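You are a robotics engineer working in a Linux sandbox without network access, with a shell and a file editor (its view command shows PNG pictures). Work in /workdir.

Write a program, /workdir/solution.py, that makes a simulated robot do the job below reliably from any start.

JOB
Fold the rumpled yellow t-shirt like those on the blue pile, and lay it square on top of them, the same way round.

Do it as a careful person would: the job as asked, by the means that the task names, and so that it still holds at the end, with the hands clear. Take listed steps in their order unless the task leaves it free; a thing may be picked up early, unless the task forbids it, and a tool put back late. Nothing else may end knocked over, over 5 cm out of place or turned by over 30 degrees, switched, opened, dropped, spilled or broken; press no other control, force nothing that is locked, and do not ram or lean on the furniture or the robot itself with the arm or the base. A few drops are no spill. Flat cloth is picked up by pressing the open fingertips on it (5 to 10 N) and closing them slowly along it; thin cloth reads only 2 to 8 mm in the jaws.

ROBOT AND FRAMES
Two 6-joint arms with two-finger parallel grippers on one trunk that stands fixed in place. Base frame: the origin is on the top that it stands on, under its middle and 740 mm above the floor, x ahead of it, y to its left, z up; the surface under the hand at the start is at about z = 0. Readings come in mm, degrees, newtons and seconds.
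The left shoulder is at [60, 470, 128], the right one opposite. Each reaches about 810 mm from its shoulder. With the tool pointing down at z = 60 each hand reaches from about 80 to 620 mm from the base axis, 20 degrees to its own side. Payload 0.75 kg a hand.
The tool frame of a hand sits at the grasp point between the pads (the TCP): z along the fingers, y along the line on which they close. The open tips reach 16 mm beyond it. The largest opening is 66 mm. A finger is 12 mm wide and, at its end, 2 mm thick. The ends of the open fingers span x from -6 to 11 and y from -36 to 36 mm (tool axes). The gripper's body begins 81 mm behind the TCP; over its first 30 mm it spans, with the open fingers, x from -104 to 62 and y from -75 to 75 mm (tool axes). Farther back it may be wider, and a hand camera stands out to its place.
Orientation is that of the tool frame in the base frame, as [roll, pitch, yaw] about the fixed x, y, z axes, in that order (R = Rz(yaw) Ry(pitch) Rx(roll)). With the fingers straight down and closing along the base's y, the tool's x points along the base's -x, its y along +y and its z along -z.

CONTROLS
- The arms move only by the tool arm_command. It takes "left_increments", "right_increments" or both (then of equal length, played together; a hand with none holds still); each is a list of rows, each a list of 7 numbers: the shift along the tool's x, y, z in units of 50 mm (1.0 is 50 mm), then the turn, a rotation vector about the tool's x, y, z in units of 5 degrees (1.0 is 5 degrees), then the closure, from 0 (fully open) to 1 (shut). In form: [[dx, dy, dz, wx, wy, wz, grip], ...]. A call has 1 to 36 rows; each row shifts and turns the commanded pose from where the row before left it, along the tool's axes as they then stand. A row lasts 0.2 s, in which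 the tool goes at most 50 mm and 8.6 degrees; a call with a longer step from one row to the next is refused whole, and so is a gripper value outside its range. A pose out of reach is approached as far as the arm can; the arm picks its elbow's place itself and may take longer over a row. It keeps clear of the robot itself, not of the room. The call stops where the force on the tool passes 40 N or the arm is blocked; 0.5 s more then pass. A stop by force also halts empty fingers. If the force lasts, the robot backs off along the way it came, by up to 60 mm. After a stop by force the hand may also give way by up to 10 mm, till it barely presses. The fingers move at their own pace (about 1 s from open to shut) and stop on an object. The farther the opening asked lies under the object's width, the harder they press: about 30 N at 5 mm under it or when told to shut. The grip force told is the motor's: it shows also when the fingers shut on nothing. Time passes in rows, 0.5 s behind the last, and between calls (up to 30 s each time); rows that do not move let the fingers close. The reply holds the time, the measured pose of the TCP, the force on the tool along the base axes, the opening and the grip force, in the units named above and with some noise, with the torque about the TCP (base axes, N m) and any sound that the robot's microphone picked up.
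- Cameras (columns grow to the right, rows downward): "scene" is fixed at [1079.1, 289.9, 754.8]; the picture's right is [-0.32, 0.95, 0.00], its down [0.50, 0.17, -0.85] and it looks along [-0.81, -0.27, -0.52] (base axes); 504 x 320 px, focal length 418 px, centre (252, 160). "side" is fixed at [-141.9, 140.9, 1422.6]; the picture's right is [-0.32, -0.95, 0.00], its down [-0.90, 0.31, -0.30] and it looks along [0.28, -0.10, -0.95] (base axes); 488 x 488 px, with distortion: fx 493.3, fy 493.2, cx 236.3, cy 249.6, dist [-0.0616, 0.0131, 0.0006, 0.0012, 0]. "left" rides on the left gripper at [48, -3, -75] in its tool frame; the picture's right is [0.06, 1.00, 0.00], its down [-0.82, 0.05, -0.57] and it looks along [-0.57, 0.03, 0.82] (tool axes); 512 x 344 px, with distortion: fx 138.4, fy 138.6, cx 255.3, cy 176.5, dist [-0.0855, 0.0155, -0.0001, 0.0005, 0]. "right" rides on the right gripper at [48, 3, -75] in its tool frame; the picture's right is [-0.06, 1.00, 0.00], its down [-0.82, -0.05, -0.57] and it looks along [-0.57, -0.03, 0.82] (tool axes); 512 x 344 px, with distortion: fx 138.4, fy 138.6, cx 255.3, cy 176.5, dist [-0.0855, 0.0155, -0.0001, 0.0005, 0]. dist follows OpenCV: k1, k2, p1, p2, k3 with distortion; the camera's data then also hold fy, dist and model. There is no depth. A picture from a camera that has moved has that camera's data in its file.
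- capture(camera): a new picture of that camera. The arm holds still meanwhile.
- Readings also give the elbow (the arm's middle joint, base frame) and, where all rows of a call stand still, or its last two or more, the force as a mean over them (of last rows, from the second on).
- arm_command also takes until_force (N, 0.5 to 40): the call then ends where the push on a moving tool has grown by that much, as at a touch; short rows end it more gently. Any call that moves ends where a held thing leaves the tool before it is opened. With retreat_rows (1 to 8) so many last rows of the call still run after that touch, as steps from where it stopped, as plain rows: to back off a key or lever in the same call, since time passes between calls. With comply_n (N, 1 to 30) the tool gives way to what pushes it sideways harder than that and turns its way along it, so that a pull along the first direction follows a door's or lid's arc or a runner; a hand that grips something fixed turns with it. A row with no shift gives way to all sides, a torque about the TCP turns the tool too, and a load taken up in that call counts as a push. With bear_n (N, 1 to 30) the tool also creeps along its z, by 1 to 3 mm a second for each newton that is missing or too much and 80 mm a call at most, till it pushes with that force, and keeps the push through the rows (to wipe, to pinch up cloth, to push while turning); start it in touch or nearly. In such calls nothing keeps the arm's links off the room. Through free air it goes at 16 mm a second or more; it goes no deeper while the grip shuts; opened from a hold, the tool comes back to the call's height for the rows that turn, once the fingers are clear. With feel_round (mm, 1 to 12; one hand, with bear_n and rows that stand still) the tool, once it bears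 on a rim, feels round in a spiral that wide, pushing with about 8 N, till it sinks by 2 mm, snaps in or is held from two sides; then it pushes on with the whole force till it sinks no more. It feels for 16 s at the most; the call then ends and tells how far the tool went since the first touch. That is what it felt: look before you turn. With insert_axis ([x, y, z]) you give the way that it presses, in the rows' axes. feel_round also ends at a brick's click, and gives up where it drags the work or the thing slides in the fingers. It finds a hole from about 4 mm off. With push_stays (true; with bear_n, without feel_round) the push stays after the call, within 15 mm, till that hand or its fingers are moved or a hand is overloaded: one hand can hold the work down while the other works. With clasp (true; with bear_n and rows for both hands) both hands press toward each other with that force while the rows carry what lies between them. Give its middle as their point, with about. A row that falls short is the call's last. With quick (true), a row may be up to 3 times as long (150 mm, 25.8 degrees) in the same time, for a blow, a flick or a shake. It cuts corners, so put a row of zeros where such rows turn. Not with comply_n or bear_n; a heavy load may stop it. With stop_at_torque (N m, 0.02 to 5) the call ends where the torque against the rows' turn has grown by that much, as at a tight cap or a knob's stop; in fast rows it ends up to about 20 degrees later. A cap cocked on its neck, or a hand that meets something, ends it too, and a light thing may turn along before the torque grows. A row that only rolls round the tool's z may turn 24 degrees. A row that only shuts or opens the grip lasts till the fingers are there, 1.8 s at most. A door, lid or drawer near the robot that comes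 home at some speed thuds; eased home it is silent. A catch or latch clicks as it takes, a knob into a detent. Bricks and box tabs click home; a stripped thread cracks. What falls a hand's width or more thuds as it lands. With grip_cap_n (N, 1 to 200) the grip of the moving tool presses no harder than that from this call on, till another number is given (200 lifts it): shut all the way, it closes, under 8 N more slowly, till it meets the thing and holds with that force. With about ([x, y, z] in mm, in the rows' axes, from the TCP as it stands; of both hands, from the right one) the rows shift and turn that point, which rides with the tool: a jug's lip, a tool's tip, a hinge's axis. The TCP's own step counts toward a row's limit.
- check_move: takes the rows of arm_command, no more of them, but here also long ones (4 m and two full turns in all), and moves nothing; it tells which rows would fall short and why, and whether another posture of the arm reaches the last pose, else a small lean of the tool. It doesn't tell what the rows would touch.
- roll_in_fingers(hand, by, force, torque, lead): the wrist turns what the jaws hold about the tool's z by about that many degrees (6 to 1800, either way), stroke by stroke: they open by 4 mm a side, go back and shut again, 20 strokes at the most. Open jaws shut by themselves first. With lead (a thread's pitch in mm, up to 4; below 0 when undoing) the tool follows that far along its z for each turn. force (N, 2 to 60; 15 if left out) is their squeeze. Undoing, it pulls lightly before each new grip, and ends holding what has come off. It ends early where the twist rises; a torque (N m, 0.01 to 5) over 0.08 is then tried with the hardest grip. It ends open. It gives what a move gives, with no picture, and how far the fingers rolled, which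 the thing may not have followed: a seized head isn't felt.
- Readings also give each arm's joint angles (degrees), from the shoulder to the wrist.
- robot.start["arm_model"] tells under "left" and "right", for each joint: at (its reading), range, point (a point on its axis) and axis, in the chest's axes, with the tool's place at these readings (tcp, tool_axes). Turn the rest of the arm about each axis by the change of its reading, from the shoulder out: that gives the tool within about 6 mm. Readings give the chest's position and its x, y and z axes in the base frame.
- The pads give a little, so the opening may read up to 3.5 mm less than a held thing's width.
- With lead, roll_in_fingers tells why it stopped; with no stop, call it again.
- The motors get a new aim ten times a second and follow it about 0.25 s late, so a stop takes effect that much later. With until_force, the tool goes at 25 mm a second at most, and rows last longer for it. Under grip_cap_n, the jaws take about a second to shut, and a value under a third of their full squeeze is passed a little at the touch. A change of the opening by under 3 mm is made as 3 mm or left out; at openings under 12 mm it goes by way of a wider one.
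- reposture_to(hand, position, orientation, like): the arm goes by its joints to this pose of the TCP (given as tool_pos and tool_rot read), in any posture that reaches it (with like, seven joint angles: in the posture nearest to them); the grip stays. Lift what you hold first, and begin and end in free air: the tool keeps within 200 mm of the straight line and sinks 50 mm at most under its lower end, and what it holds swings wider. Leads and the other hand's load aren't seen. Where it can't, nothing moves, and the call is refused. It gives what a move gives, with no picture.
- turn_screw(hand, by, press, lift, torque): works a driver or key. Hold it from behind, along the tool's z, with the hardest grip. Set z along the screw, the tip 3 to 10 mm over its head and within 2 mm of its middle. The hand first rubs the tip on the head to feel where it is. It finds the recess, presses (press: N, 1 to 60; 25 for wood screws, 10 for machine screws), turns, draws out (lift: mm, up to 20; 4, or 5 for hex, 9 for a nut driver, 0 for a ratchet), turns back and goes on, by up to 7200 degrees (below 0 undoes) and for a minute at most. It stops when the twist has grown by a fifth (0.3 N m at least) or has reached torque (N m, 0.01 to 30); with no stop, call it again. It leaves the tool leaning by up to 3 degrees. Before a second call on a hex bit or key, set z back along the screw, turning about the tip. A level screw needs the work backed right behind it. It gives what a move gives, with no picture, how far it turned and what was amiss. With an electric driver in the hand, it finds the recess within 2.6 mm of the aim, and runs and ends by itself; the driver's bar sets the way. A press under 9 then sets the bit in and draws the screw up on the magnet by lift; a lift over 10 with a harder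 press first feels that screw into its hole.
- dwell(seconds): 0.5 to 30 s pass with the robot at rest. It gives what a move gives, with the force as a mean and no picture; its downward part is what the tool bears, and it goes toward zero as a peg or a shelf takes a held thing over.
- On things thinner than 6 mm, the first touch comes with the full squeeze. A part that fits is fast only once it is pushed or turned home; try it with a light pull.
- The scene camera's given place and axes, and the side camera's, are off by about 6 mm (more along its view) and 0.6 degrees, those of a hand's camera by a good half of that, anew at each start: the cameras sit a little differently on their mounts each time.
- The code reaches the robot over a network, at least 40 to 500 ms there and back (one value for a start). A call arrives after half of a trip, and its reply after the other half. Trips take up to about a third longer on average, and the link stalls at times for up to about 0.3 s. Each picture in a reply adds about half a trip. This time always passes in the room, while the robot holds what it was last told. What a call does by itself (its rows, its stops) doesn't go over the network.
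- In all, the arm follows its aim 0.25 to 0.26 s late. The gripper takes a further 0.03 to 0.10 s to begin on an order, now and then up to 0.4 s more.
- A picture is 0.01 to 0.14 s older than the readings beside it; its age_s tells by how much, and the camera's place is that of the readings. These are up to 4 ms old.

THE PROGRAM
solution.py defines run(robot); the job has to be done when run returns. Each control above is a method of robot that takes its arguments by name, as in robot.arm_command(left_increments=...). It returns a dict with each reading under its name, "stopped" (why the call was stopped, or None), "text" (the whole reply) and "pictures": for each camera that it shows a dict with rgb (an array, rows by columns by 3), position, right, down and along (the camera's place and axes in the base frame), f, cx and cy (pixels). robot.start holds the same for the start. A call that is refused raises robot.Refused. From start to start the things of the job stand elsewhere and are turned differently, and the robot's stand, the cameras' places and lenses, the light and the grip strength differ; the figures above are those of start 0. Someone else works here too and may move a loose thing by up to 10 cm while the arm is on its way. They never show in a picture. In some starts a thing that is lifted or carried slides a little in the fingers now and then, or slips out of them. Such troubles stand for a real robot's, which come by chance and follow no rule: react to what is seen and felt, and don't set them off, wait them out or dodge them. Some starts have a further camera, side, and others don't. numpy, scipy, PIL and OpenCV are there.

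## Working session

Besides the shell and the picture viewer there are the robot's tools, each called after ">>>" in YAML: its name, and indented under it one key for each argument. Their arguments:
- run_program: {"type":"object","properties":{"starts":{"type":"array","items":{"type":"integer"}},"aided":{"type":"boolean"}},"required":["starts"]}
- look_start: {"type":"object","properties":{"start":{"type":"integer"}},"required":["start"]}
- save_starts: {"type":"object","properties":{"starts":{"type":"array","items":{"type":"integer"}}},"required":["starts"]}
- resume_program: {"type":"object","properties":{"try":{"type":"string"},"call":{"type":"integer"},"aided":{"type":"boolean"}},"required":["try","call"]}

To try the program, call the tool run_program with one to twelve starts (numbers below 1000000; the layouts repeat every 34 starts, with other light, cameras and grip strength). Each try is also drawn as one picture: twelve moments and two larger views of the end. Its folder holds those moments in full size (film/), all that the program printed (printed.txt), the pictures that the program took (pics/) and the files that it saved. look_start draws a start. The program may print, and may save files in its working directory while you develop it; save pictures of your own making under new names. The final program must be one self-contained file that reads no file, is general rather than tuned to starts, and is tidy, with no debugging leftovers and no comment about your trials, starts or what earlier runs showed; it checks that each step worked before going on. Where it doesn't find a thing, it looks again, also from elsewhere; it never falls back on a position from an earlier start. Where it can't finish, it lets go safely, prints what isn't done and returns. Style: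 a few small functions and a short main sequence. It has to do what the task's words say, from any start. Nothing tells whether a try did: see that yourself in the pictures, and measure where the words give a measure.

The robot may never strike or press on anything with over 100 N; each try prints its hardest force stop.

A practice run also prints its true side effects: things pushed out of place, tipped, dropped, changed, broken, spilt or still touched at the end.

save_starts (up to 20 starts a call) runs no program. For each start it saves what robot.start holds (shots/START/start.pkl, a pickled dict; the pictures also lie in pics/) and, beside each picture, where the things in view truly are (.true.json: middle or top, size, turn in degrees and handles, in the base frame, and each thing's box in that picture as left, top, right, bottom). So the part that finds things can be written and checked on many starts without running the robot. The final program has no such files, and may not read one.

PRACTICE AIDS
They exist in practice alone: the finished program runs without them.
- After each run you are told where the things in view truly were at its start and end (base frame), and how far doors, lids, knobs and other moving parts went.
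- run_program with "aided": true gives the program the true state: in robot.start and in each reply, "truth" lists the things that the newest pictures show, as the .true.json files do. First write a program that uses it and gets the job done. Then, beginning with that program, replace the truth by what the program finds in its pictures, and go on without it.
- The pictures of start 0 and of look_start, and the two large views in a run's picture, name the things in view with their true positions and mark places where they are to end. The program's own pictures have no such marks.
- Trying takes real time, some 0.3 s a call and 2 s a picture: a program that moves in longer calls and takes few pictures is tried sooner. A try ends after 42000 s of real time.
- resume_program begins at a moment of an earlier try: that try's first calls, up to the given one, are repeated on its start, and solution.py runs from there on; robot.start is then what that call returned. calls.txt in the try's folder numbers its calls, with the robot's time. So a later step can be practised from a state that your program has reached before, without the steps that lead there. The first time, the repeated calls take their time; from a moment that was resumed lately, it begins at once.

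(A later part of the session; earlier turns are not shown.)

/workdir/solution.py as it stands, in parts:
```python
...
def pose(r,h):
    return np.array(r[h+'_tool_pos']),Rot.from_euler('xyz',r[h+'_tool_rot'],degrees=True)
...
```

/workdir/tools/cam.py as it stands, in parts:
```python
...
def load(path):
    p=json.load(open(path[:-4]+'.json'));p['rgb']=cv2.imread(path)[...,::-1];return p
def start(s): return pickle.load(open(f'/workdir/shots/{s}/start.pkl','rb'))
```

View /workdir/view/a.png

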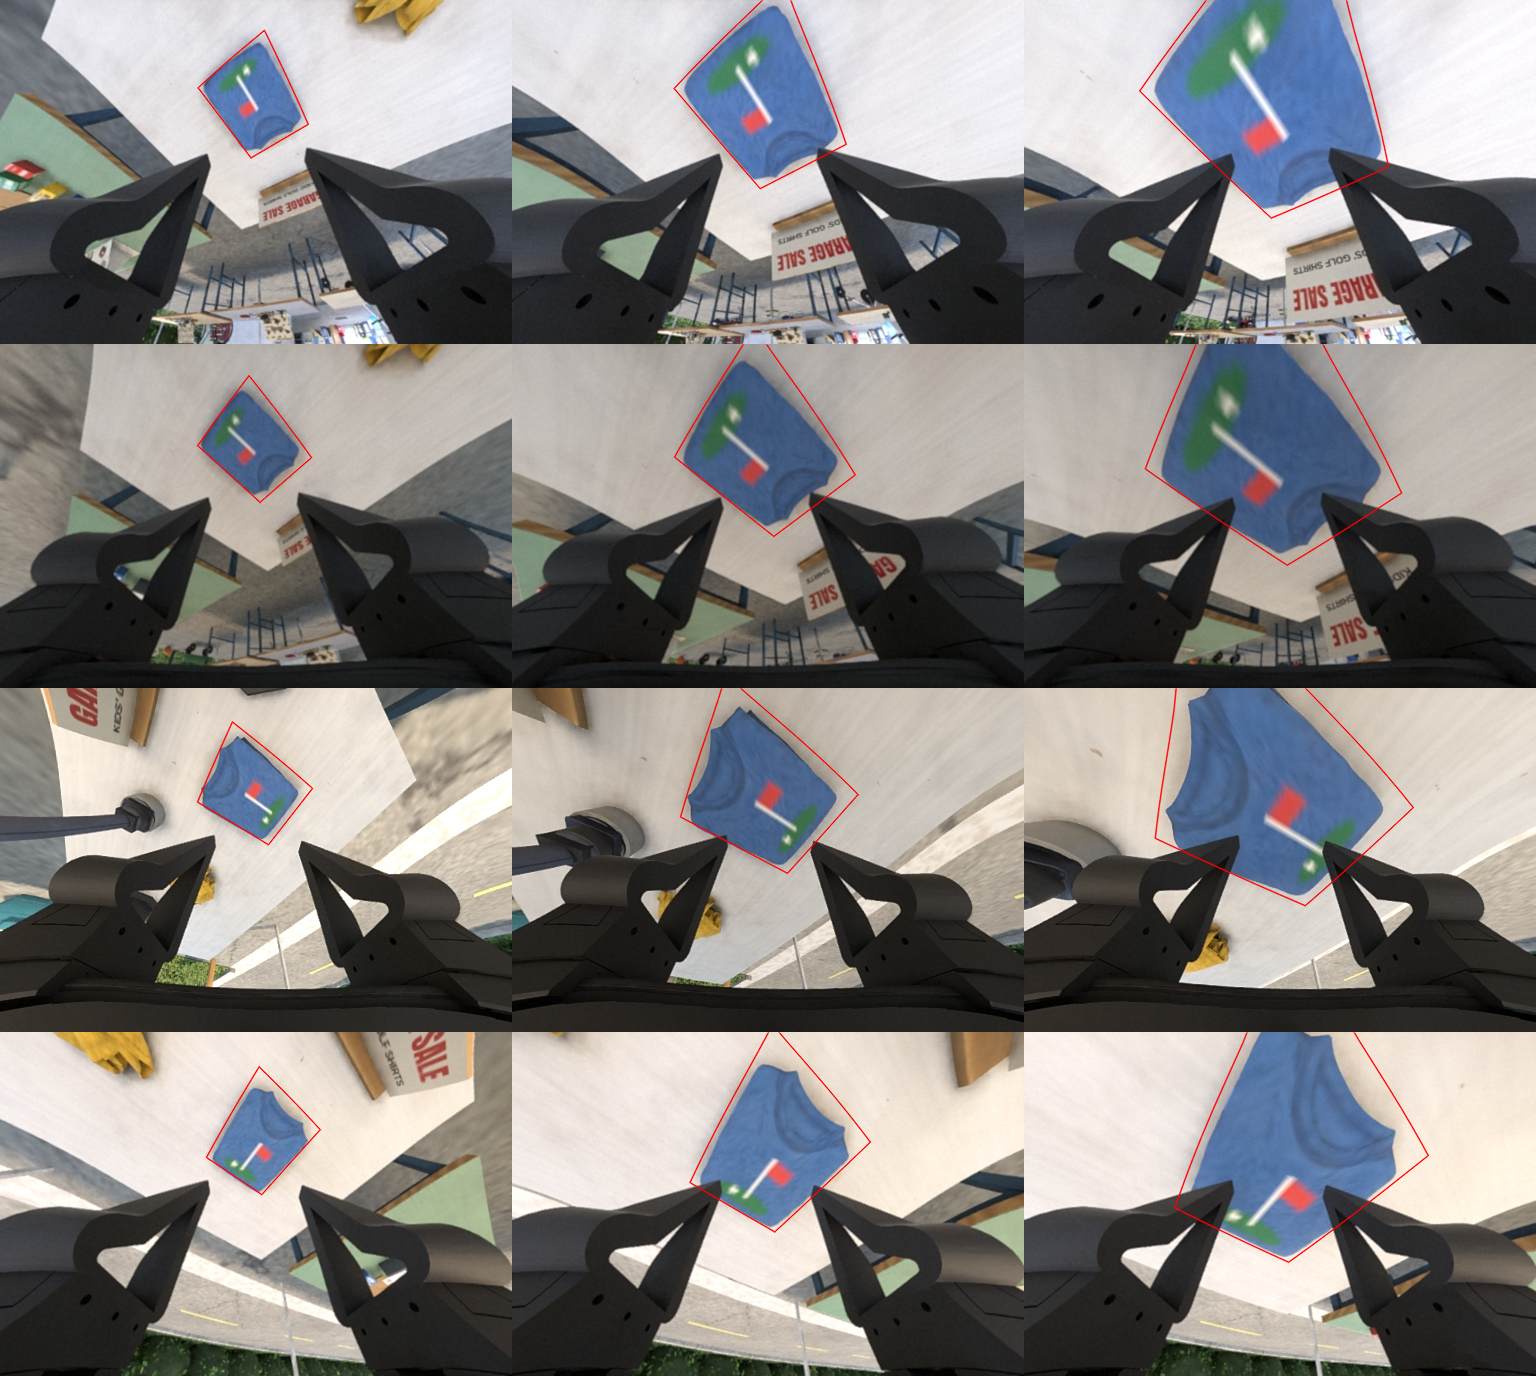

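>>> save_starts:
  starts: [34,35,70,105,140,1001,1002,1003,2004,5005,77777,123456,500001,900002,999999,31337]

```text
shots/34: start.pkl, pics/000_scene.true.json, pics/000_right.true.json, pics/000_left.true.json, pics/000_side.true.json
shots/35: start.pkl, pics/000_scene.true.json, pics/000_right.true.json, pics/000_left.true.json, pics/000_side.true.json
shots/70: start.pkl, pics/000_scene.true.json, pics/000_right.true.json, pics/000_left.true.json, pics/000_side.true.json
shots/105: start.pkl, pics/000_scene.true.json, pics/000_right.true.json, pics/000_left.true.json, pics/000_side.true.json
shots/140: start.pkl, pics/000_scene.true.json, pics/000_right.true.json, pics/000_left.true.json, pics/000_side.true.json
shots/1001: start.pkl, pics/000_scene.true.json, pics/000_right.true.json, pics/000_left.true.json, pics/000_side.true.json
shots/1002: start.pkl, pics/000_scene.true.json, pics/000_right.true.json, pics/000_left.true.json, pics/000_side.true.json
shots/1003: start.pkl, pics/000_scene.true.json, pics/000_right.true.json, pics/000_left.true.json, pics/000_side.true.json
shots/2004: start.pkl, pics/000_scene.true.json, pics/000_right.true.json, pics/000_left.true.json, pics/000_side.true.json
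shots/5005: start.pkl, pics/000_scene.true.json, pics/000_right.true.json, pics/000_left.true.json, pics/000_side.true.json
shots/77777: start.pkl, pics/000_scene.true.json, pics/000_right.true.json, pics/000_left.true.json, pics/000_side.true.json
shots/123456: start.pkl, pics/000_scene.true.json, pics/000_right.true.json, pics/000_left.true.json, pics/000_side.true.json
shots/500001: start.pkl, pics/000_scene.true.json, pics/000_right.true.json, pics/000_left.true.json, pics/000_side.true.json
shots/900002: start.pkl, pics/000_scene.true.json, pics/000_right.true.json, pics/000_left.true.json, pics/000_side.true.json
shots/999999: start.pkl, pics/000_scene.true.json, pics/000_right.true.json, pics/000_left.true.json, pics/000_side.true.json
shots/31337: start.pkl, pics/000_scene.true.json, pics/000_right.true.json, pics/000_left.true.json, pics/000_side.true.json
```

```bash
cd /workdir; mkdir -p dev; cat > dev/base.py <<'E'
import cv2
import numpy as np
from scipy import ndimage
from scipy.spatial.transform import Rotation

cv2.setNumThreads(1)
HANDS = ("left", "right")
OTHER = {"left": "right", "right": "left"}
SIDE = {"left": 1, "right": -1}
SHOULDER = {h: np.array([60.0, 470.0 * SIDE[h], 128.0]) for h in HANDS}
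UPPER_ARM, FOREARM, HAND = 306.0, 300.0, 200.0
DOWN = Rotation.from_euler("y", 180, degrees=True)
OPENING = 66.0
TIP = 16.0


def unit(v):
    v = np.asarray(v, float)
    return v / (np.linalg.norm(v) + 1e-9)


def heading(v):
    return np.degrees(np.arctan2(v[1], v[0]))


def direction(angle):
    return np.array([np.cos(np.radians(angle)), np.sin(np.radians(angle))])


def wrap(angle, period=360):
    return (angle + period / 2) % period - period / 2


def azimuth(hand, p):
    return heading(np.asarray(p[:2]) - SHOULDER[hand][:2])


def radius(hand, p):
    return np.linalg.norm(np.asarray(p)[..., :2] - SHOULDER[hand][:2], axis=-1)


def reachable(hand, p, axis):
    """Whether the TCP gets to p with the fingers along axis (one or many)."""
    wrist = p - HAND * axis - SHOULDER[hand]
    span = np.linalg.norm(wrist, axis=-1)
    flat = np.linalg.norm(wrist[..., :2], axis=-1)
    bend = np.arccos(np.clip((span ** 2 + FOREARM ** 2 - UPPER_ARM ** 2) / (2 * span * FOREARM), -1, 1))
    rise = np.arctan2(wrist[..., 2], flat) - bend
    outward = (axis[..., :2] * wrist[..., :2]).sum(-1) / flat
    fold = np.degrees(np.arccos(np.clip(np.cos(rise) * outward + np.sin(rise) * axis[..., 2], -1, 1)))
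    return (span < 588) & (fold < 116)


def attitude(hand, pose):
    """Tool orientation for pose = (x, y, z, yaw, pitch, roll), leaning outward as far as reach needs."""
    turn = Rotation.from_euler("ZYX", [pose[3], -pose[4], pose[5]], degrees=True) * DOWN
    hinge = np.append(direction(azimuth(hand, pose) - 90), 0)
    leans = Rotation.from_rotvec(np.arange(0, 125, 0.5)[:, None] * hinge, degrees=True)
    good = reachable(hand, np.asarray(pose[:3]), leans.apply(turn.apply([0, 0, 1])))
    if not good.any():
        raise ValueError("out of reach: %s %s" % (hand, np.round(pose)))
    return leans[int(good.argmax())] * turn


def at(xy, z, yaw, pitch=0.0, roll=0.0, gap=0.0):
    return np.array([xy[0], xy[1], z, yaw, pitch, roll, gap], float)


class Arms:
    """Drives both hands through waypoints (x, y, z, yaw, pitch, roll, gap)."""

    def __init__(self, robot):
        self.robot, self.reading = robot, robot.start
        self.aim, self.way = {}, {}
        for hand in HANDS:
            self.resync(hand)

    def measured(self, hand):
        return (np.array(self.reading[hand + "_tool_pos"], float),
                Rotation.from_euler("xyz", self.reading[hand + "_tool_rot"], degrees=True))

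    def gap(self, hand):
        return self.reading[hand + "_gripper_width"]

    def resync(self, hand):
        p, turn = self.aim[hand] = self.measured(hand)
        yaw, pitch, roll = (turn * DOWN.inv()).as_euler("ZYX", degrees=True)
        gap = self.way[hand][6] if hand in self.way else (self.gap(hand) if self.gap(hand) > 14 else 0)
        self.way[hand] = at(p, p[2], yaw, -pitch, roll, gap)

    def track(self, steps, speed, spin):
        """Rows of poses for the hands that move, as long as the robot allows."""
        hands = [h for h in HANDS if any(h in s for s in steps)]
        way, last, rows = dict(self.way), dict(self.aim), []
        for step in steps:
            goal = {h: np.asarray(step.get(h, way[h]), float) for h in hands}
            pace = step.get("speed", speed) * 0.2
            size = max(max(np.linalg.norm((goal[h] - way[h])[:3]), 5 * np.abs(goal[h] - way[h])[3:6].max()) for h in hands)
            shares = np.linspace(0, 1, int(size / 25) + 2)
            cost, before = [0.0], last
            for share in shares[1:]:
                now = {h: self.place(h, way[h] + share * (goal[h] - way[h])) for h in hands}
                cost.append(cost[-1] + 1e-6 + max(max(np.linalg.norm(now[h][0] - before[h][0]) / pace,
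                            np.degrees((before[h][1].inv() * now[h][1]).magnitude()) / spin) for h in hands))
                before = now
            count = max(int(np.ceil(cost[-1])), step.get("rows", 1))
            for share in np.interp(np.arange(1, count + 1) / count * cost[-1], cost, shares):
                between = {h: way[h] + share * (goal[h] - way[h]) for h in hands}
                last = {h: self.place(h, between[h]) for h in hands}
                rows.append((between, last))
            way.update(goal)
        return hands, rows

    @staticmethod
    def place(hand, way):
        return way[:3].copy(), attitude(hand, way)

    def move(self, *steps, speed=230, **options):
        """Plays the steps ({hand: waypoint}); False if the robot stopped on the way."""
        quick = 3 if options.get("quick") else 1
        hands, rows = self.track(steps, speed, 7.5 * quick)
        increments = {h: [] for h in hands}
        aim = dict(self.aim)
        for way, poses in rows:
            spins = {h: (aim[h][1].inv() * poses[h][1]).as_rotvec(degrees=True) for h in hands}
            shifts = {h: poses[h][0] - aim[h][0] for h in hands}
            parts = int(max(max(np.linalg.norm(spins[h]) / 8.5, np.linalg.norm(shifts[h]) / 49.5) for h in hands) / quick) + 1
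            for h in hands:
                for k in range(parts):
                    frame = aim[h][1] * Rotation.from_rotvec(spins[h] * k / parts, degrees=True)
                    row = np.r_[frame.inv().apply(shifts[h]) / 50 / parts, spins[h] / 5 / parts,
                                np.clip(1 - way[h][6] / OPENING, 0, 1)]
                    increments[h].append(row.tolist())
            aim.update(poses)
        for first in range(0, len(increments[hands[0]]), 36):
            chunk = {h + "_increments": increments[h][first:first + 36] for h in hands}
            self.reading = self.robot.arm_command(**chunk, **options)
            log_reading(self.reading, aim, hands)
            if self.reading["stopped"]:
                for h in hands:
                    self.way[h][6] = OPENING * (1 - chunk[h + "_increments"][0][6])
                    self.resync(h)
                return False
        self.aim = aim
        self.way.update(rows[-1][0])
        for h in hands:
            if np.linalg.norm(self.measured(h)[0] - aim[h][0]) > 30:
                self.resync(h)
        return True

    def shifted(self, hand, dx=0.0, dy=0.0, dz=0.0, gap=None):
        way = self.way[hand] + [dx, dy, dz, 0, 0, 0, 0]
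        way[6] = way[6] if gap is None else gap
        return way

    def picture(self, camera):
        return self.robot.capture(camera=camera)["pictures"][camera]


CELL = 2.0
X_TOP, Y_LEFT = 800.0, 700.0
GRID = np.dstack(np.meshgrid(np.arange(X_TOP, -250, -CELL), np.arange(Y_LEFT, -700, -CELL), indexing="ij")).astype(np.float32)


def to_cell(xy):
    xy = np.asarray(xy, float)
    return np.stack([(Y_LEFT - xy[..., 1]) / CELL, (X_TOP - xy[..., 0]) / CELL], -1)


def to_base(cell):
    cell = np.asarray(cell, float)
    return np.stack([X_TOP - cell[..., 1] * CELL, Y_LEFT - cell[..., 0] * CELL], -1)


def project(picture, points):
    """Pixels of base-frame points; far outside the picture for those that it can't show."""
    rays = (points - np.float32(picture["position"])) @ np.float32([picture["right"], picture["down"], picture["along"]]).T
    depth = np.maximum(rays[..., 2], 1e-3)
    x, y = np.clip(rays[..., 0] / depth, -9, 9), np.clip(rays[..., 1] / depth, -9, 9)
    k1, k2, p1, p2, k3 = np.float32(picture.get("dist", np.zeros(5)))
    r2 = x * x + y * y
    gain = np.where(r2 < 6, 1 + r2 * (k1 + r2 * (k2 + r2 * k3)), 9)
    u = picture["cx"] + picture["f"] * (x * gain + 2 * p1 * x * y + p2 * (r2 + 2 * x * x))
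    v = picture["cy"] + picture.get("fy", picture["f"]) * (y * gain + 2 * p2 * x * y + p1 * (r2 + 2 * y * y))
    return u.astype(np.float32), v.astype(np.float32)


def from_above(picture, z=3.0):
    """The picture laid on the plane at height z, and its pixels per cell (0 where unseen)."""
    u, v = project(picture, np.dstack([GRID, np.full(GRID.shape[:2], z, np.float32)]))
    rgb = picture["rgb"]
    top = cv2.remap(np.ascontiguousarray(rgb), u, v, cv2.INTER_CUBIC)
    (ur, uc), (vr, vc) = np.gradient(u), np.gradient(v)
    inside = (u > 1) & (u < rgb.shape[1] - 2) & (v > 1) & (v < rgb.shape[0] - 2)
    return top, np.abs(ur * vc - uc * vr) * ndimage.binary_erosion(inside, iterations=2)


def view_pose(hand, target, height=400.0, gap=OPENING):
    """A pose from which the hand's camera has the target in the middle of its free view."""
    yaw = azimuth(hand, target)
    for pitch in range(0, 60, 3):
        xy = np.asarray(target) - direction(yaw) * (height * np.tan(np.radians(pitch + 3)) - 42)
        axis = np.append(direction(yaw) * np.sin(np.radians(pitch)), -np.cos(np.radians(pitch)))
        if reachable(hand, np.append(xy, height), axis) and radius(hand, xy) < 330 + max(0, 400 - height):
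            break
    return at(xy, height, yaw, pitch, gap=gap)


def cloth_share(top):
    """0 on the table, 1 on the yellow shirt or its print."""
    r, g, b = np.moveaxis(top.astype(np.float32) + 4, 2, 0)
    return np.clip((1 - b / np.maximum(r, g) - 0.2) / 0.45, 0, 1) * (np.maximum(r, g) > 35)


def largest(mask):
    labels, count = ndimage.label(mask)
    return labels == 1 + np.bincount(labels.ravel(), minlength=2)[1:].argmax()


def outline(mask):
    contours = cv2.findContours(mask.astype(np.uint8), cv2.RETR_EXTERNAL, cv2.CHAIN_APPROX_NONE)[0]
    return to_base(max(contours, key=len)[:, 0])
E
cat > dev/log.py <<'E'

import os as _os, time as _time, json as _json, traceback as _tb
_T0 = _time.time()
_LOG = open("log.txt", "a")
START = int(_os.getcwd().split("start")[-1].split("_")[0]) if "start" in _os.getcwd() else -1
_N = [0]
TRUTH = {}
def log(*a):
    print("[%5.0f]" % (_time.time() - _T0), *a, file=_LOG, flush=True)
def note_truth(r):
    for x in r.get("truth", []) or []:
        if "yellow" in x["name"]: TRUTH["shirt"] = x
        if "blue" in x["name"] and x["centre"][2] > 20: TRUTH["pile"] = x
def log_reading(r, aim, hands):
    note_truth(r)
    s = "t=%.1f" % r["t"]
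    for h in hands:
        s += " | %s %s e%s w%.1f F%s" % (h[0], np.round(r[h + "_tool_pos"]).astype(int).tolist(), np.round(np.array(r[h + "_tool_pos"]) - aim[h][0]).astype(int).tolist(), r[h + "_gripper_width"], np.round(r[h + "_wrist_force"]).astype(int).tolist())
    extra = [l for l in r["text"].split("\n") if not l.startswith(("t:", "left_", "right_", "chest", "left joints", "right joints", "stops so"))]
    log(s, r["stopped"] or "", [e for e in extra if e != r["stopped"]] or "")
def save(tag, rgb):
    _N[0] += 1
    cv2.imwrite("d%02d_%s.jpg" % (_N[0], tag), np.ascontiguousarray(rgb[..., ::-1]), [cv2.IMWRITE_JPEG_QUALITY, 92])
def mark(img, xy, col=(255, 0, 0), r=4):
    cv2.circle(img, tuple(int(v) for v in np.round(to_cell(np.asarray(xy)[:2]))), r, col, 1, cv2.LINE_AA)
def mark_truth(img):
    t = TRUTH.get("shirt")
    if t:
        for p, c in zip(t["own_corners"] + [t["neck"]], [(0, 0, 255), (0, 160, 255), (255, 0, 255), (160, 0, 160), (0, 0, 0)]):
            mark(img, p, c, 2)
        log("truth", t["own_corners"], t["neck"], t.get("lies_open"), t.get("top_z"))
E
cat > dev/exp1.py <<'E'

def look(arms, hands, tag):
    best = None
    for h in hands:
        r = arms.robot.capture(camera=h); note_truth(r)
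        top, w = from_above(r["pictures"][h])
        w = w * ndimage.binary_erosion(top.max(2) > 60, iterations=3) + 1e-6 * (w > 0)
        if best is None: best, weight = top, w
        else:
            best = np.where((w > weight)[..., None], top, best); weight = np.maximum(w, weight)
    m = cloth_share(best) > 0.5
    m &= (np.hypot(GRID[..., 0] - 250, GRID[..., 1]) < 400)
    m = ndimage.binary_opening(m, iterations=2)
    m = ndimage.binary_fill_holes(largest(ndimage.binary_closing(m, iterations=3)))
    img = np.ascontiguousarray(best).copy(); mark_truth(img)
    return m, img

def inset(mask, p, depth=22):
    pts = GRID[mask]
    near = pts[np.linalg.norm(pts - p, axis=1) < 50]
    return p + unit(near.mean(0) - p) * depth

def pinch(arms, goals, gap=50):
    W = {}
    for h, p in goals.items():
        yaw = azimuth(h, p)
        W[h] = lambda z, g, p=p, yaw=yaw: at(p, z, yaw, gap=g)
    arms.move({h: W[h](110, gap) for h in goals}, {**{h: W[h](35, gap) for h in goals}}, {**{h: W[h](17, gap) for h in goals}, "speed": 60})
    arms.move({**{h: W[h](17, gap) for h in goals}, "rows": 2}, {**{h: W[h](17, 0) for h in goals}, "rows": 6}, bear_n=5)
    log("pinched", {h: arms.gap(h) for h in goals})

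def shots(arms):
    arms.picture("scene")

def run(robot):
    try: main(robot)
    except Exception: log(_tb.format_exc()); print("crash")

def main(robot):
    arms = Arms(robot); note_truth(robot.start)
    C = np.array([280., 0])
    home = {h: view_pose(h, C) for h in HANDS}
    for az in (0, 45, 85):
        arms.move({h: view_pose(h, SHOULDER[h][:2] + 450 * direction(-SIDE[h] * az)) for h in HANDS})
        for h in HANDS: arms.picture(h)
    arms.move(home)
    m, img = look(arms, HANDS, "heap"); c = GRID[m].mean(0); mark(img, c); save("heap", img)
    a = "left" if c[1] > 0 else "right"; b = OTHER[a]
    yaw = azimuth(a, c)
    arms.move({a: at(c, 130, yaw, gap=66)}, {a: at(c, 45, yaw, gap=66)}, {a: at(c, 45, yaw, gap=0), "rows": 5})
    for H, low in ((520, 170), (660, 330)):
        s = SIDE[a]
        top = np.array([240, -s * (30 if H < 600 else 0)]); end = top + [0, s * (H - low) * 0.95]
        yaw = -s * 60
        arms.move({a: arms.shifted(a, dz=150)}, {a: at(top, H, yaw), b: view_pose(b, [240, 0], 330)}, {"rows": 3})
        shots(arms)
        arms.move({a: at(end, low, yaw)}, speed=180)
        m, img = look(arms, [b], "tail")
        pts = GRID[m]; e = pts[(pts[:, 1] * -s).argmax()]; g = inset(m, e); mark(img, g); save("tail", img)
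        pinch(arms, {b: g})
        if H < 600:
            arms.move({a: arms.shifted(a, gap=66), "rows": 3}, {a: arms.shifted(a, dy=s * 40, dz=100, gap=66), b: arms.shifted(b, dz=60)})
            a, b = b, a
    pile = TRUTH["pile"]["centre"]
    ang = 0 if pile[0] < 300 else (12 if pile[1] > 0 else -12)
    d, n = direction(ang), direction(ang + 90)
    def both(c, z, half, gap=0):
        return {h: at(c + SIDE[h] * n * half, z, ang - SIDE[h] * 50, gap=gap) for h in HANDS}
    c0 = np.array([150., 0]) if pile[0] > 300 else np.array([140., -100])
    arms.move({b: arms.shifted(b, dz=100)}, both(c0 + d * 250, 420, 220))
    for half in (235, 250, 265, 280):
        arms.move(both(c0 + d * 250, 420, half))
        if np.linalg.norm(arms.measured("left")[0] - arms.measured("right")[0]) < 2 * half - 22: break
    half -= 10
    shots(arms)
    c0 = np.array([190., 0]) if pile[0] > 300 else np.array([140., -100])
    arms.move(both(c0 + d * 330, 380, half), both(c0, 40 if pile[0] > 300 else 90, half), speed=200)
    arms.move({**{h: arms.shifted(h, gap=50) for h in HANDS}, "rows": 3}, {h: arms.shifted(h, dz=120, gap=50) for h in HANDS}, home)
    m, img = look(arms, HANDS, "diag"); save("diag", img)
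    k = sorted(TRUTH["shirt"]["own_corners"][2:], key=lambda p: -p[1])
    g = {h: inset(m, np.array(p[:2]), 20) for h, p in zip(HANDS, k)}
    pinch(arms, g)
    arms.move({h: arms.shifted(h, dz=120) for h in HANDS}, both(c0 + d * 200, 500, 200))
    for half in (220, 235, 250, 265):
        arms.move(both(c0 + d * 200, 500, half))
        if np.linalg.norm(arms.measured("left")[0] - arms.measured("right")[0]) < 2 * half - 22: break
    half -= 10
    shots(arms)
    arms.move(both(c0 + d * 370, 420, half), both(c0 - d * 20, 40 if pile[0] > 300 else 90, half), speed=200)
    arms.move({**{h: arms.shifted(h, gap=50) for h in HANDS}, "rows": 3}, {h: arms.shifted(h, dz=120, gap=50) for h in HANDS}, home)
    m, img = look(arms, HANDS, "flat"); save("flat", img)
E
cat dev/base.py dev/log.py dev/exp1.py > solution.py
cat > tools/fake.py <<'E'
"""Kinematics-only stand-in for the robot, to catch crashes before a real try."""
import sys,os,pickle,json,numpy as np
from scipy.spatial.transform import Rotation as R
class Fake:
    class Refused(Exception): pass
    def __init__(s,n):
        s.start=pickle.load(open(f'/workdir/shots/{n}/start.pkl','rb'))
        s.start['truth']=json.load(open(f'/workdir/shots/{n}/pics/000_side.true.json'))['things']
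        s.r=dict(s.start)
    def arm_command(s,**k):
        s.r=dict(s.r)
        for h in('left','right'):
            rows=k.get(h+'_increments')
            if not rows: continue
            assert len(rows)<=36
            p=np.array(s.r[h+'_tool_pos']);Q=R.from_euler('xyz',s.r[h+'_tool_rot'],degrees=True)
            q=3 if k.get('quick') else 1
            for w in rows:
                w=np.array(w);assert np.linalg.norm(w[:3])<=q and np.linalg.norm(w[3:6])*5<=8.6*q and 0<=w[6]<=1
                p=p+Q.apply(w[:3]*50);Q=Q*R.from_rotvec(w[3:6]*5,degrees=True)
            s.r[h+'_tool_pos']=list(p);s.r[h+'_tool_rot']=list(Q.as_euler('xyz',degrees=True));s.r[h+'_gripper_width']=max(3,66*(1-w[6]));n=len(rows)
        s.r['t']+=n*.2+.7;s.r['text']=''
        return s.r
    def capture(s,camera): return {'pictures':{camera:s.start['pictures']['side']},'truth':s.start['truth']}
    def dwell(s,seconds): return s.r
if __name__=='__main__':
    n=int(sys.argv[1]);d=f'/tmp/fake_start{n}';os.system(f'rm -rf {d}');os.makedirs(d);os.chdir(d)
    g={};exec(compile(open('/workdir/solution.py').read(),'/workdir/solution.py','exec'),g);g['run'](Fake(n));print(open('log.txt').read()[-int(sys.argv[2]) if len(sys.argv)>2 else -1500:])
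E
time python3 tools/fake.py 6; python3 tools/fake.py 8 600;python3 tools/fake.py 3 600
```

```text
 e[0, 0, 0] w3.0 F[0, 0, 0]  ['']
[    0] t=53.3 | l [188, 197, 400] e[0, 0, 0] w66.0 F[0, 1, 0] | r [188, -197, 400] e[0, 0, 0] w66.0 F[0, 0, 0]  ['']
[    0] truth [[152.0, -166.0, 2.0], [241.0, -189.0, 2.0], [281.0, -178.0, 1.0], [108.0, -116.0, 1.0]] [272.0, -49.0, 2.0] 0.2 73.0
[    0] t=56.8 | l [128, -120, 17] e[0, 0, 0] w50.0 F[0, 1, 0] | r [265, -166, 17] e[0, 0, 0] w50.0 F[0, 0, 0]  ['']
[    0] t=59.1 | l [128, -120, 17] e[0, 0, 0] w3.0 F[0, 1, 0] | r [265, -166, 17] e[0, 0, 0] w3.0 F[0, 0, 0]  ['']
[    0] pinched {'left': 3, 'right': 3}
[    0] t=63.0 | l [427, 154, 500] e[0, 0, 0] w3.0 F[0, 1, 0] | r [344, -237, 500] e[0, 0, 0] w3.0 F[0, 0, 0]  ['']
[    0] t=63.9 | l [431, 174, 500] e[0, 0, 0] w3.0 F[0, 1, 0] | r [340, -257, 500] e[0, 0, 0] w3.0 F[0, 0, 0]  ['']
[    0] t=64.8 | l [434, 188, 500] e[0, 0, 0] w3.0 F[0, 1, 0] | r [337, -271, 500] e[0, 0, 0] w3.0 F[0, 0, 0]  ['']
[    0] t=65.7 | l [438, 203, 500] e[0, 0, 0] w3.0 F[0, 1, 0] | r [334, -286, 500] e[0, 0, 0] w3.0 F[0, 0, 0]  ['']
[    0] t=66.6 | l [441, 218, 500] e[0, 0, 0] w3.0 F[0, 1, 0] | r [331, -301, 500] e[0, 0, 0] w3.0 F[0, 0, 0]  ['']
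[    0] t=71.7 | l [223, 254, 40] e[0, 0, 0] w3.0 F[0, 1, 0] | r [117, -245, 40] e[0, 0, 0] w3.0 F[0, 0, 0]  ['']
[    0] t=74.8 | l [188, 197, 400] e[0, 0, 0] w66.0 F[0, 1, 0] | r [188, -197, 400] e[0, 0, 0] w66.0 F[0, 0, 0]  ['']
[    0] truth [[152.0, -166.0, 2.0], [241.0, -189.0, 2.0], [281.0, -178.0, 1.0], [108.0, -116.0, 1.0]] [272.0, -49.0, 2.0] 0.2 73.0

 0]  ['']
[    0] t=65.5 | l [334, 286, 500] e[0, 0, 0] w3.0 F[0, 0, 0] | r [438, -203, 500] e[0, 0, 0] w3.0 F[0, 0, 0]  ['']
[    0] t=66.4 | l [331, 301, 500] e[0, 0, 0] w3.0 F[0, 0, 0] | r [441, -218, 500] e[0, 0, 0] w3.0 F[0, 0, 0]  ['']
[    0] t=71.5 | l [117, 245, 40] e[0, 0, 0] w3.0 F[0, 0, 0] | r [223, -254, 40] e[0, 0, 0] w3.0 F[0, 0, 0]  ['']
[    0] t=74.6 | l [188, 197, 400] e[0, 0, 0] w66.0 F[0, 0, 0] | r [188, -197, 400] e[0, 0, 0] w66.0 F[0, 0, 0]  ['']
[    0] truth [[262.0, -27.0, 2.0], [311.0, 50.0, 2.0], [313.0, 91.0, 1.0], [200.0, -53.0, 1.0]] [188.0, 123.0, 2.0] 0.2 73.0

0] t=65.1 | l [340, 150, 500] e[0, 0, 0] w3.0 F[0, 0, -1] | r [340, -350, 500] e[0, 0, 0] w3.0 F[-1, 0, 0]  ['']
[    0] t=66.0 | l [340, 165, 500] e[0, 0, 0] w3.0 F[0, 0, -1] | r [340, -365, 500] e[0, 0, 0] w3.0 F[-1, 0, 0]  ['']
[    0] t=70.9 | l [120, 155, 90] e[0, 0, 0] w3.0 F[0, 0, -1] | r [120, -355, 90] e[0, 0, 0] w3.0 F[-1, 0, 0]  ['']
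[    0] t=74.0 | l [188, 197, 400] e[0, 0, 0] w66.0 F[0, 0, -1] | r [188, -197, 400] e[0, 0, 0] w66.0 F[-1, 0, 0]  ['']
[    0] truth [[197.0, -234.0, 2.0], [194.0, -142.0, 2.0], [173.0, -107.0, 1.0], [160.0, -290.0, 1.0]] [52.0, -151.0, 2.0] 0.21 73.0

real	0m0.836s
user	0m0.864s
sys	0m0.089s
```

>>> run_program:
  starts: [1,2,4,5,6,7,8,9,10,11,14,16]
  aided: true

```text
start 1: the program ran to its end; ended at 91 s after 43 calls; force stops 0; side effects: none; picture: runs/006_start1/film.png
truly, at the start (base frame, mm): yellow t-shirt middle [166.0, -180.0, 28.0], its own corners (two of the hem, then the upper outer ends) [[127.0, -233.0, 2.0], [219.0, -236.0, 2.0], [255.0, -217.0, 1.0], [73.0, -192.0, 1.0]], the middle of its top edge [220.0, -93.0, 2.0], 20% lying open; folded blue t-shirt middle [485.0, -441.0, 31.0], turned -44.0 degrees; folded blue t-shirt middle [491.0, -448.0, 10.0], turned -46.0 degrees
truly, at the end (base frame, mm): yellow t-shirt middle [298.0, 151.0, 23.0], its own corners (two of the hem, then the upper outer ends) [[437.0, 8.0, 2.0], [137.0, 37.0, 2.0], [242.0, 165.0, 69.0], [246.0, 236.0, 22.0]], the middle of its top edge [312.0, 213.0, 22.0], 39% lying open

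start 2: the program ran to its end; ended at 103 s after 43 calls; force stops 0; side effects: none; picture: runs/006_start2/film.png
truly, at the start (base frame, mm): yellow t-shirt middle [143.0, -123.0, 28.0], its own corners (two of the hem, then the upper outer ends) [[81.0, -143.0, 2.0], [153.0, -200.0, 2.0], [194.0, -205.0, 1.0], [60.0, -79.0, 1.0]], the middle of its top edge [237.0, -84.0, 2.0], 20% lying open; folded blue t-shirt middle [485.0, -441.0, 31.0], turned -44.0 degrees; folded blue t-shirt middle [491.0, -448.0, 10.0], turned -46.0 degrees
truly, at the end (base frame, mm): yellow t-shirt middle [264.0, -14.0, 7.0], its own corners (two of the hem, then the upper outer ends) [[481.0, 96.0, 2.0], [369.0, -167.0, 1.0], [132.0, -227.0, 19.0], [221.0, 235.0, 11.0]], the middle of its top edge [240.0, 1.0, 8.0], 69% lying open

start 4: the program ran to its end; ended at 109 s after 47 calls; force stops 0; side effects: none; picture: runs/006_start4/film.png
truly, at the start (base frame, mm): yellow t-shirt middle [273.0, 103.0, 28.0], its own corners (two of the hem, then the upper outer ends) [[313.0, 51.0, 2.0], [343.0, 137.0, 2.0], [335.0, 178.0, 1.0], [259.0, 11.0, 1.0]], the middle of its top edge [206.0, 180.0, 2.0], 20% lying open; folded blue t-shirt middle [512.0, 414.0, 31.0], turned 46.0 degrees; folded blue t-shirt middle [518.0, 420.0, 10.0], turned 44.0 degrees
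truly, at the end (base frame, mm): yellow t-shirt middle [234.0, 54.0, 6.0], its own corners (two of the hem, then the upper outer ends) [[439.0, -77.0, 8.0], [409.0, 241.0, 7.0], [124.0, 252.0, 1.0], [193.0, -187.0, 14.0]], the middle of its top edge [250.0, 50.0, 6.0], 69% lying open

start 5: the program ran to its end; ended at 102 s after 46 calls; force stops 0; side effects: none; picture: runs/006_start5/film.png
truly, at the start (base frame, mm): yellow t-shirt middle [156.0, -196.0, 28.0], its own corners (two of the hem, then the upper outer ends) [[91.0, -207.0, 2.0], [154.0, -274.0, 2.0], [193.0, -285.0, 1.0], [81.0, -140.0, 1.0]], the middle of its top edge [255.0, -173.0, 2.0], 20% lying open; folded blue t-shirt middle [485.0, -441.0, 31.0], turned -44.0 degrees; folded blue t-shirt middle [491.0, -447.0, 10.0], turned -46.0 degrees
truly, at the end (base frame, mm): yellow t-shirt middle [242.0, -64.0, 6.0], its own corners (two of the hem, then the upper outer ends) [[451.0, 67.0, 13.0], [420.0, -233.0, 4.0], [124.0, -262.0, 24.0], [182.0, 167.0, 17.0]], the middle of its top edge [226.0, -62.0, 6.0], 71% lying open

start 6: the program ran to its end; ended at 98 s after 46 calls; force stops 0; side effects: none; picture: runs/006_start6/film.png
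truly, at the start (base frame, mm): yellow t-shirt middle [201.0, -123.0, 28.0], its own corners (two of the hem, then the upper outer ends) [[152.0, -166.0, 2.0], [241.0, -189.0, 2.0], [281.0, -178.0, 1.0], [108.0, -116.0, 1.0]], the middle of its top edge [272.0, -49.0, 2.0], 20% lying open; folded blue t-shirt middle [485.0, -441.0, 31.0], turned -44.0 degrees; folded blue t-shirt middle [491.0, -447.0, 10.0], turned -46.0 degrees
truly, at the end (base frame, mm): yellow t-shirt middle [345.0, -274.0, 20.0], its own corners (two of the hem, then the upper outer ends) [[376.0, -305.0, 2.0], [411.0, -326.0, 39.0], [111.0, -262.0, 14.0], [353.0, -262.0, 1.0]], the middle of its top edge [357.0, -262.0, 27.0], 29% lying open

start 7: the program ran to its end; ended at 112 s after 46 calls; force stops 0; side effects: none; picture: runs/006_start7/film.png
truly, at the start (base frame, mm): yellow t-shirt middle [284.0, 148.0, 28.0], its own corners (two of the hem, then the upper outer ends) [[325.0, 97.0, 2.0], [353.0, 184.0, 2.0], [344.0, 224.0, 1.0], [272.0, 55.0, 1.0]], the middle of its top edge [215.0, 223.0, 2.0], 21% lying open; folded blue t-shirt middle [512.0, 414.0, 31.0], turned 46.0 degrees; folded blue t-shirt middle [518.0, 420.0, 10.0], turned 44.0 degrees; sale sign middle [332.0, 658.0, 71.0], turned 45.0 degrees
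truly, at the end (base frame, mm): yellow t-shirt middle [227.0, 58.0, 7.0], its own corners (two of the hem, then the upper outer ends) [[430.0, -87.0, 2.0], [400.0, 235.0, 2.0], [129.0, 249.0, 14.0], [242.0, -140.0, 15.0]], the middle of its top edge [238.0, 47.0, 6.0], 68% lying open

start 8: the program ran to its end; ended at 112 s after 46 calls; force stops 0; side effects: none; picture: runs/006_start8/film.png
truly, at the start (base frame, mm): yellow t-shirt middle [236.0, 33.0, 28.0], its own corners (two of the hem, then the upper outer ends) [[262.0, -27.0, 2.0], [311.0, 50.0, 2.0], [313.0, 91.0, 1.0], [200.0, -53.0, 1.0]], the middle of its top edge [188.0, 123.0, 2.0], 20% lying open; folded blue t-shirt middle [512.0, 414.0, 31.0], turned 46.0 degrees; folded blue t-shirt middle [518.0, 420.0, 10.0], turned 44.0 degrees
truly, at the end (base frame, mm): yellow t-shirt middle [243.0, 18.0, 6.0], its own corners (two of the hem, then the upper outer ends) [[463.0, -104.0, 6.0], [405.0, 217.0, 5.0], [123.0, 224.0, 4.0], [233.0, -232.0, 14.0]], the middle of its top edge [247.0, 16.0, 6.0], 70% lying open

start 9: the program ran to its end; ended at 88 s after 43 calls; force stops 0; side effects: none; picture: runs/006_start9/film.png
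truly, at the start (base frame, mm): yellow t-shirt middle [180.0, -195.0, 28.0], its own corners (two of the hem, then the upper outer ends) [[125.0, -229.0, 2.0], [208.0, -267.0, 2.0], [249.0, -263.0, 1.0], [90.0, -171.0, 1.0]], the middle of its top edge [263.0, -135.0, 2.0], 21% lying open; folded blue t-shirt middle [485.0, -441.0, 31.0], turned -44.0 degrees; folded blue t-shirt middle [491.0, -448.0, 10.0], turned -46.0 degrees
truly, at the end (base frame, mm): yellow t-shirt middle [321.0, 154.0, 8.0], its own corners (two of the hem, then the upper outer ends) [[349.0, 242.0, 28.0], [92.0, 188.0, 2.0], [331.0, -99.0, 8.0], [367.0, 327.0, -43.0]], the middle of its top edge [448.0, 130.0, 2.0], 62% lying open

start 10: the program ran to its end; ended at 99 s after 42 calls; force stops 0; side effects: none; picture: runs/006_start10/film.png
truly, at the start (base frame, mm): yellow t-shirt middle [163.0, -165.0, 28.0], its own corners (two of the hem, then the upper outer ends) [[119.0, -214.0, 2.0], [210.0, -227.0, 2.0], [248.0, -212.0, 1.0], [70.0, -168.0, 1.0]], the middle of its top edge [226.0, -85.0, 2.0], 20% lying open; folded blue t-shirt middle [485.0, -441.0, 31.0], turned -44.0 degrees; folded blue t-shirt middle [491.0, -448.0, 10.0], turned -46.0 degrees
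truly, at the end (base frame, mm): yellow t-shirt middle [456.0, 127.0, -10.0], its own corners (two of the hem, then the upper outer ends) [[380.0, 117.0, 2.0], [351.0, -54.0, 13.0], [520.0, 64.0, 2.0], [444.0, 205.0, -174.0]], the middle of its top edge [553.0, 119.0, -72.0], 28% lying open

start 11: the program ran to its end; ended at 75 s after 36 calls; force stops 0; side effects: sale tee on the floor; picture: runs/006_start11/film.png
truly, at the start (base frame, mm): yellow t-shirt middle [278.0, 112.0, 28.0], its own corners (two of the hem, then the upper outer ends) [[317.0, 60.0, 2.0], [348.0, 146.0, 2.0], [341.0, 186.0, 1.0], [262.0, 20.0, 1.0]], the middle of its top edge [212.0, 190.0, 2.0], 20% lying open; folded blue t-shirt middle [512.0, 414.0, 31.0], turned 46.0 degrees; folded blue t-shirt middle [518.0, 420.0, 10.0], turned 44.0 degrees; sale sign middle [332.0, 658.0, 71.0], turned 45.0 degrees
truly, at the end (base frame, mm): yellow t-shirt middle [336.0, -295.0, -713.0], its own corners (two of the hem, then the upper outer ends) [[285.0, -319.0, -738.0], [385.0, -315.0, -739.0], [239.0, -343.0, -739.0], [300.0, -315.0, -691.0]], the middle of its top edge [274.0, -344.0, -702.0], 18% lying open
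solution.py:274: RuntimeWarning: Mean of empty slice.
  return p + unit(near.mean(0) - p) * depth
  ret = um.true_divide(
crash

start 14: the program ran to its end; ended at 59 s after 33 calls; force stops 0; side effects: sale tee is still touched; picture: runs/006_start14/film.png
truly, at the start (base frame, mm): yellow t-shirt middle [230.0, 131.0, 28.0], its own corners (two of the hem, then the upper outer ends) [[238.0, 66.0, 2.0], [307.0, 127.0, 2.0], [320.0, 166.0, 1.0], [172.0, 58.0, 1.0]], the middle of its top edge [209.0, 231.0, 2.0], 21% lying open; folded blue t-shirt middle [512.0, 414.0, 31.0], turned 46.0 degrees; folded blue t-shirt middle [518.0, 420.0, 10.0], turned 44.0 degrees; sale sign middle [332.0, 658.0, 71.0], turned 45.0 degrees
truly, at the end (base frame, mm): yellow t-shirt middle [236.0, -35.0, 11.0], its own corners (two of the hem, then the upper outer ends) [[203.0, 71.0, 12.0], [182.0, 157.0, 2.0], [313.0, 98.0, 1.0], [309.0, -231.0, 8.0]], the middle of its top edge [316.0, -150.0, 2.0], 43% lying open; folded blue t-shirt middle [512.0, 414.0, 31.0], turned 46.0 degrees; folded blue t-shirt middle [518.0, 420.0, 10.0], turned 44.0 degrees
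solution.py:274: RuntimeWarning: Mean of empty slice.
  return p + unit(near.mean(0) - p) * depth
  ret = um.true_divide(
crash

start 16: the program ran to its end; ended at 83 s after 46 calls; force stops 0; side effects: none; picture: runs/006_start16/film.png
truly, at the start (base frame, mm): yellow t-shirt middle [270.0, 119.0, 28.0], its own corners (two of the hem, then the upper outer ends) [[322.0, 80.0, 2.0], [327.0, 172.0, 2.0], [309.0, 208.0, 1.0], [282.0, 27.0, 1.0]], the middle of its top edge [184.0, 174.0, 2.0], 20% lying open; folded blue t-shirt middle [512.0, 414.0, 31.0], turned 46.0 degrees; folded blue t-shirt middle [518.0, 420.0, 10.0], turned 44.0 degrees; sale sign middle [332.0, 658.0, 71.0], turned 45.0 degrees
truly, at the end (base frame, mm): yellow t-shirt middle [234.0, -10.0, 7.0], its own corners (two of the hem, then the upper outer ends) [[453.0, -117.0, 2.0], [398.0, 185.0, 2.0], [125.0, 204.0, 3.0], [191.0, -260.0, 17.0]], the middle of its top edge [233.0, -21.0, 6.0], 68% lying open
```

```bash
cd /workdir; ls runs | tail -12; for d in runs/005*; do tail -1 $d/log.txt | cut -c1-200; done; cat runs/005_start6/log.txt | cut -c1-260
```

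```text
006_start1
006_start10
006_start11
006_start14
006_start16
006_start2
006_start4
006_start5
006_start6
006_start7
006_start8
006_start9tail: cannot open 'runs/005*/log.txt' for reading: No such file or directory
cat: runs/005_start6/log.txt: No such file or directory
```

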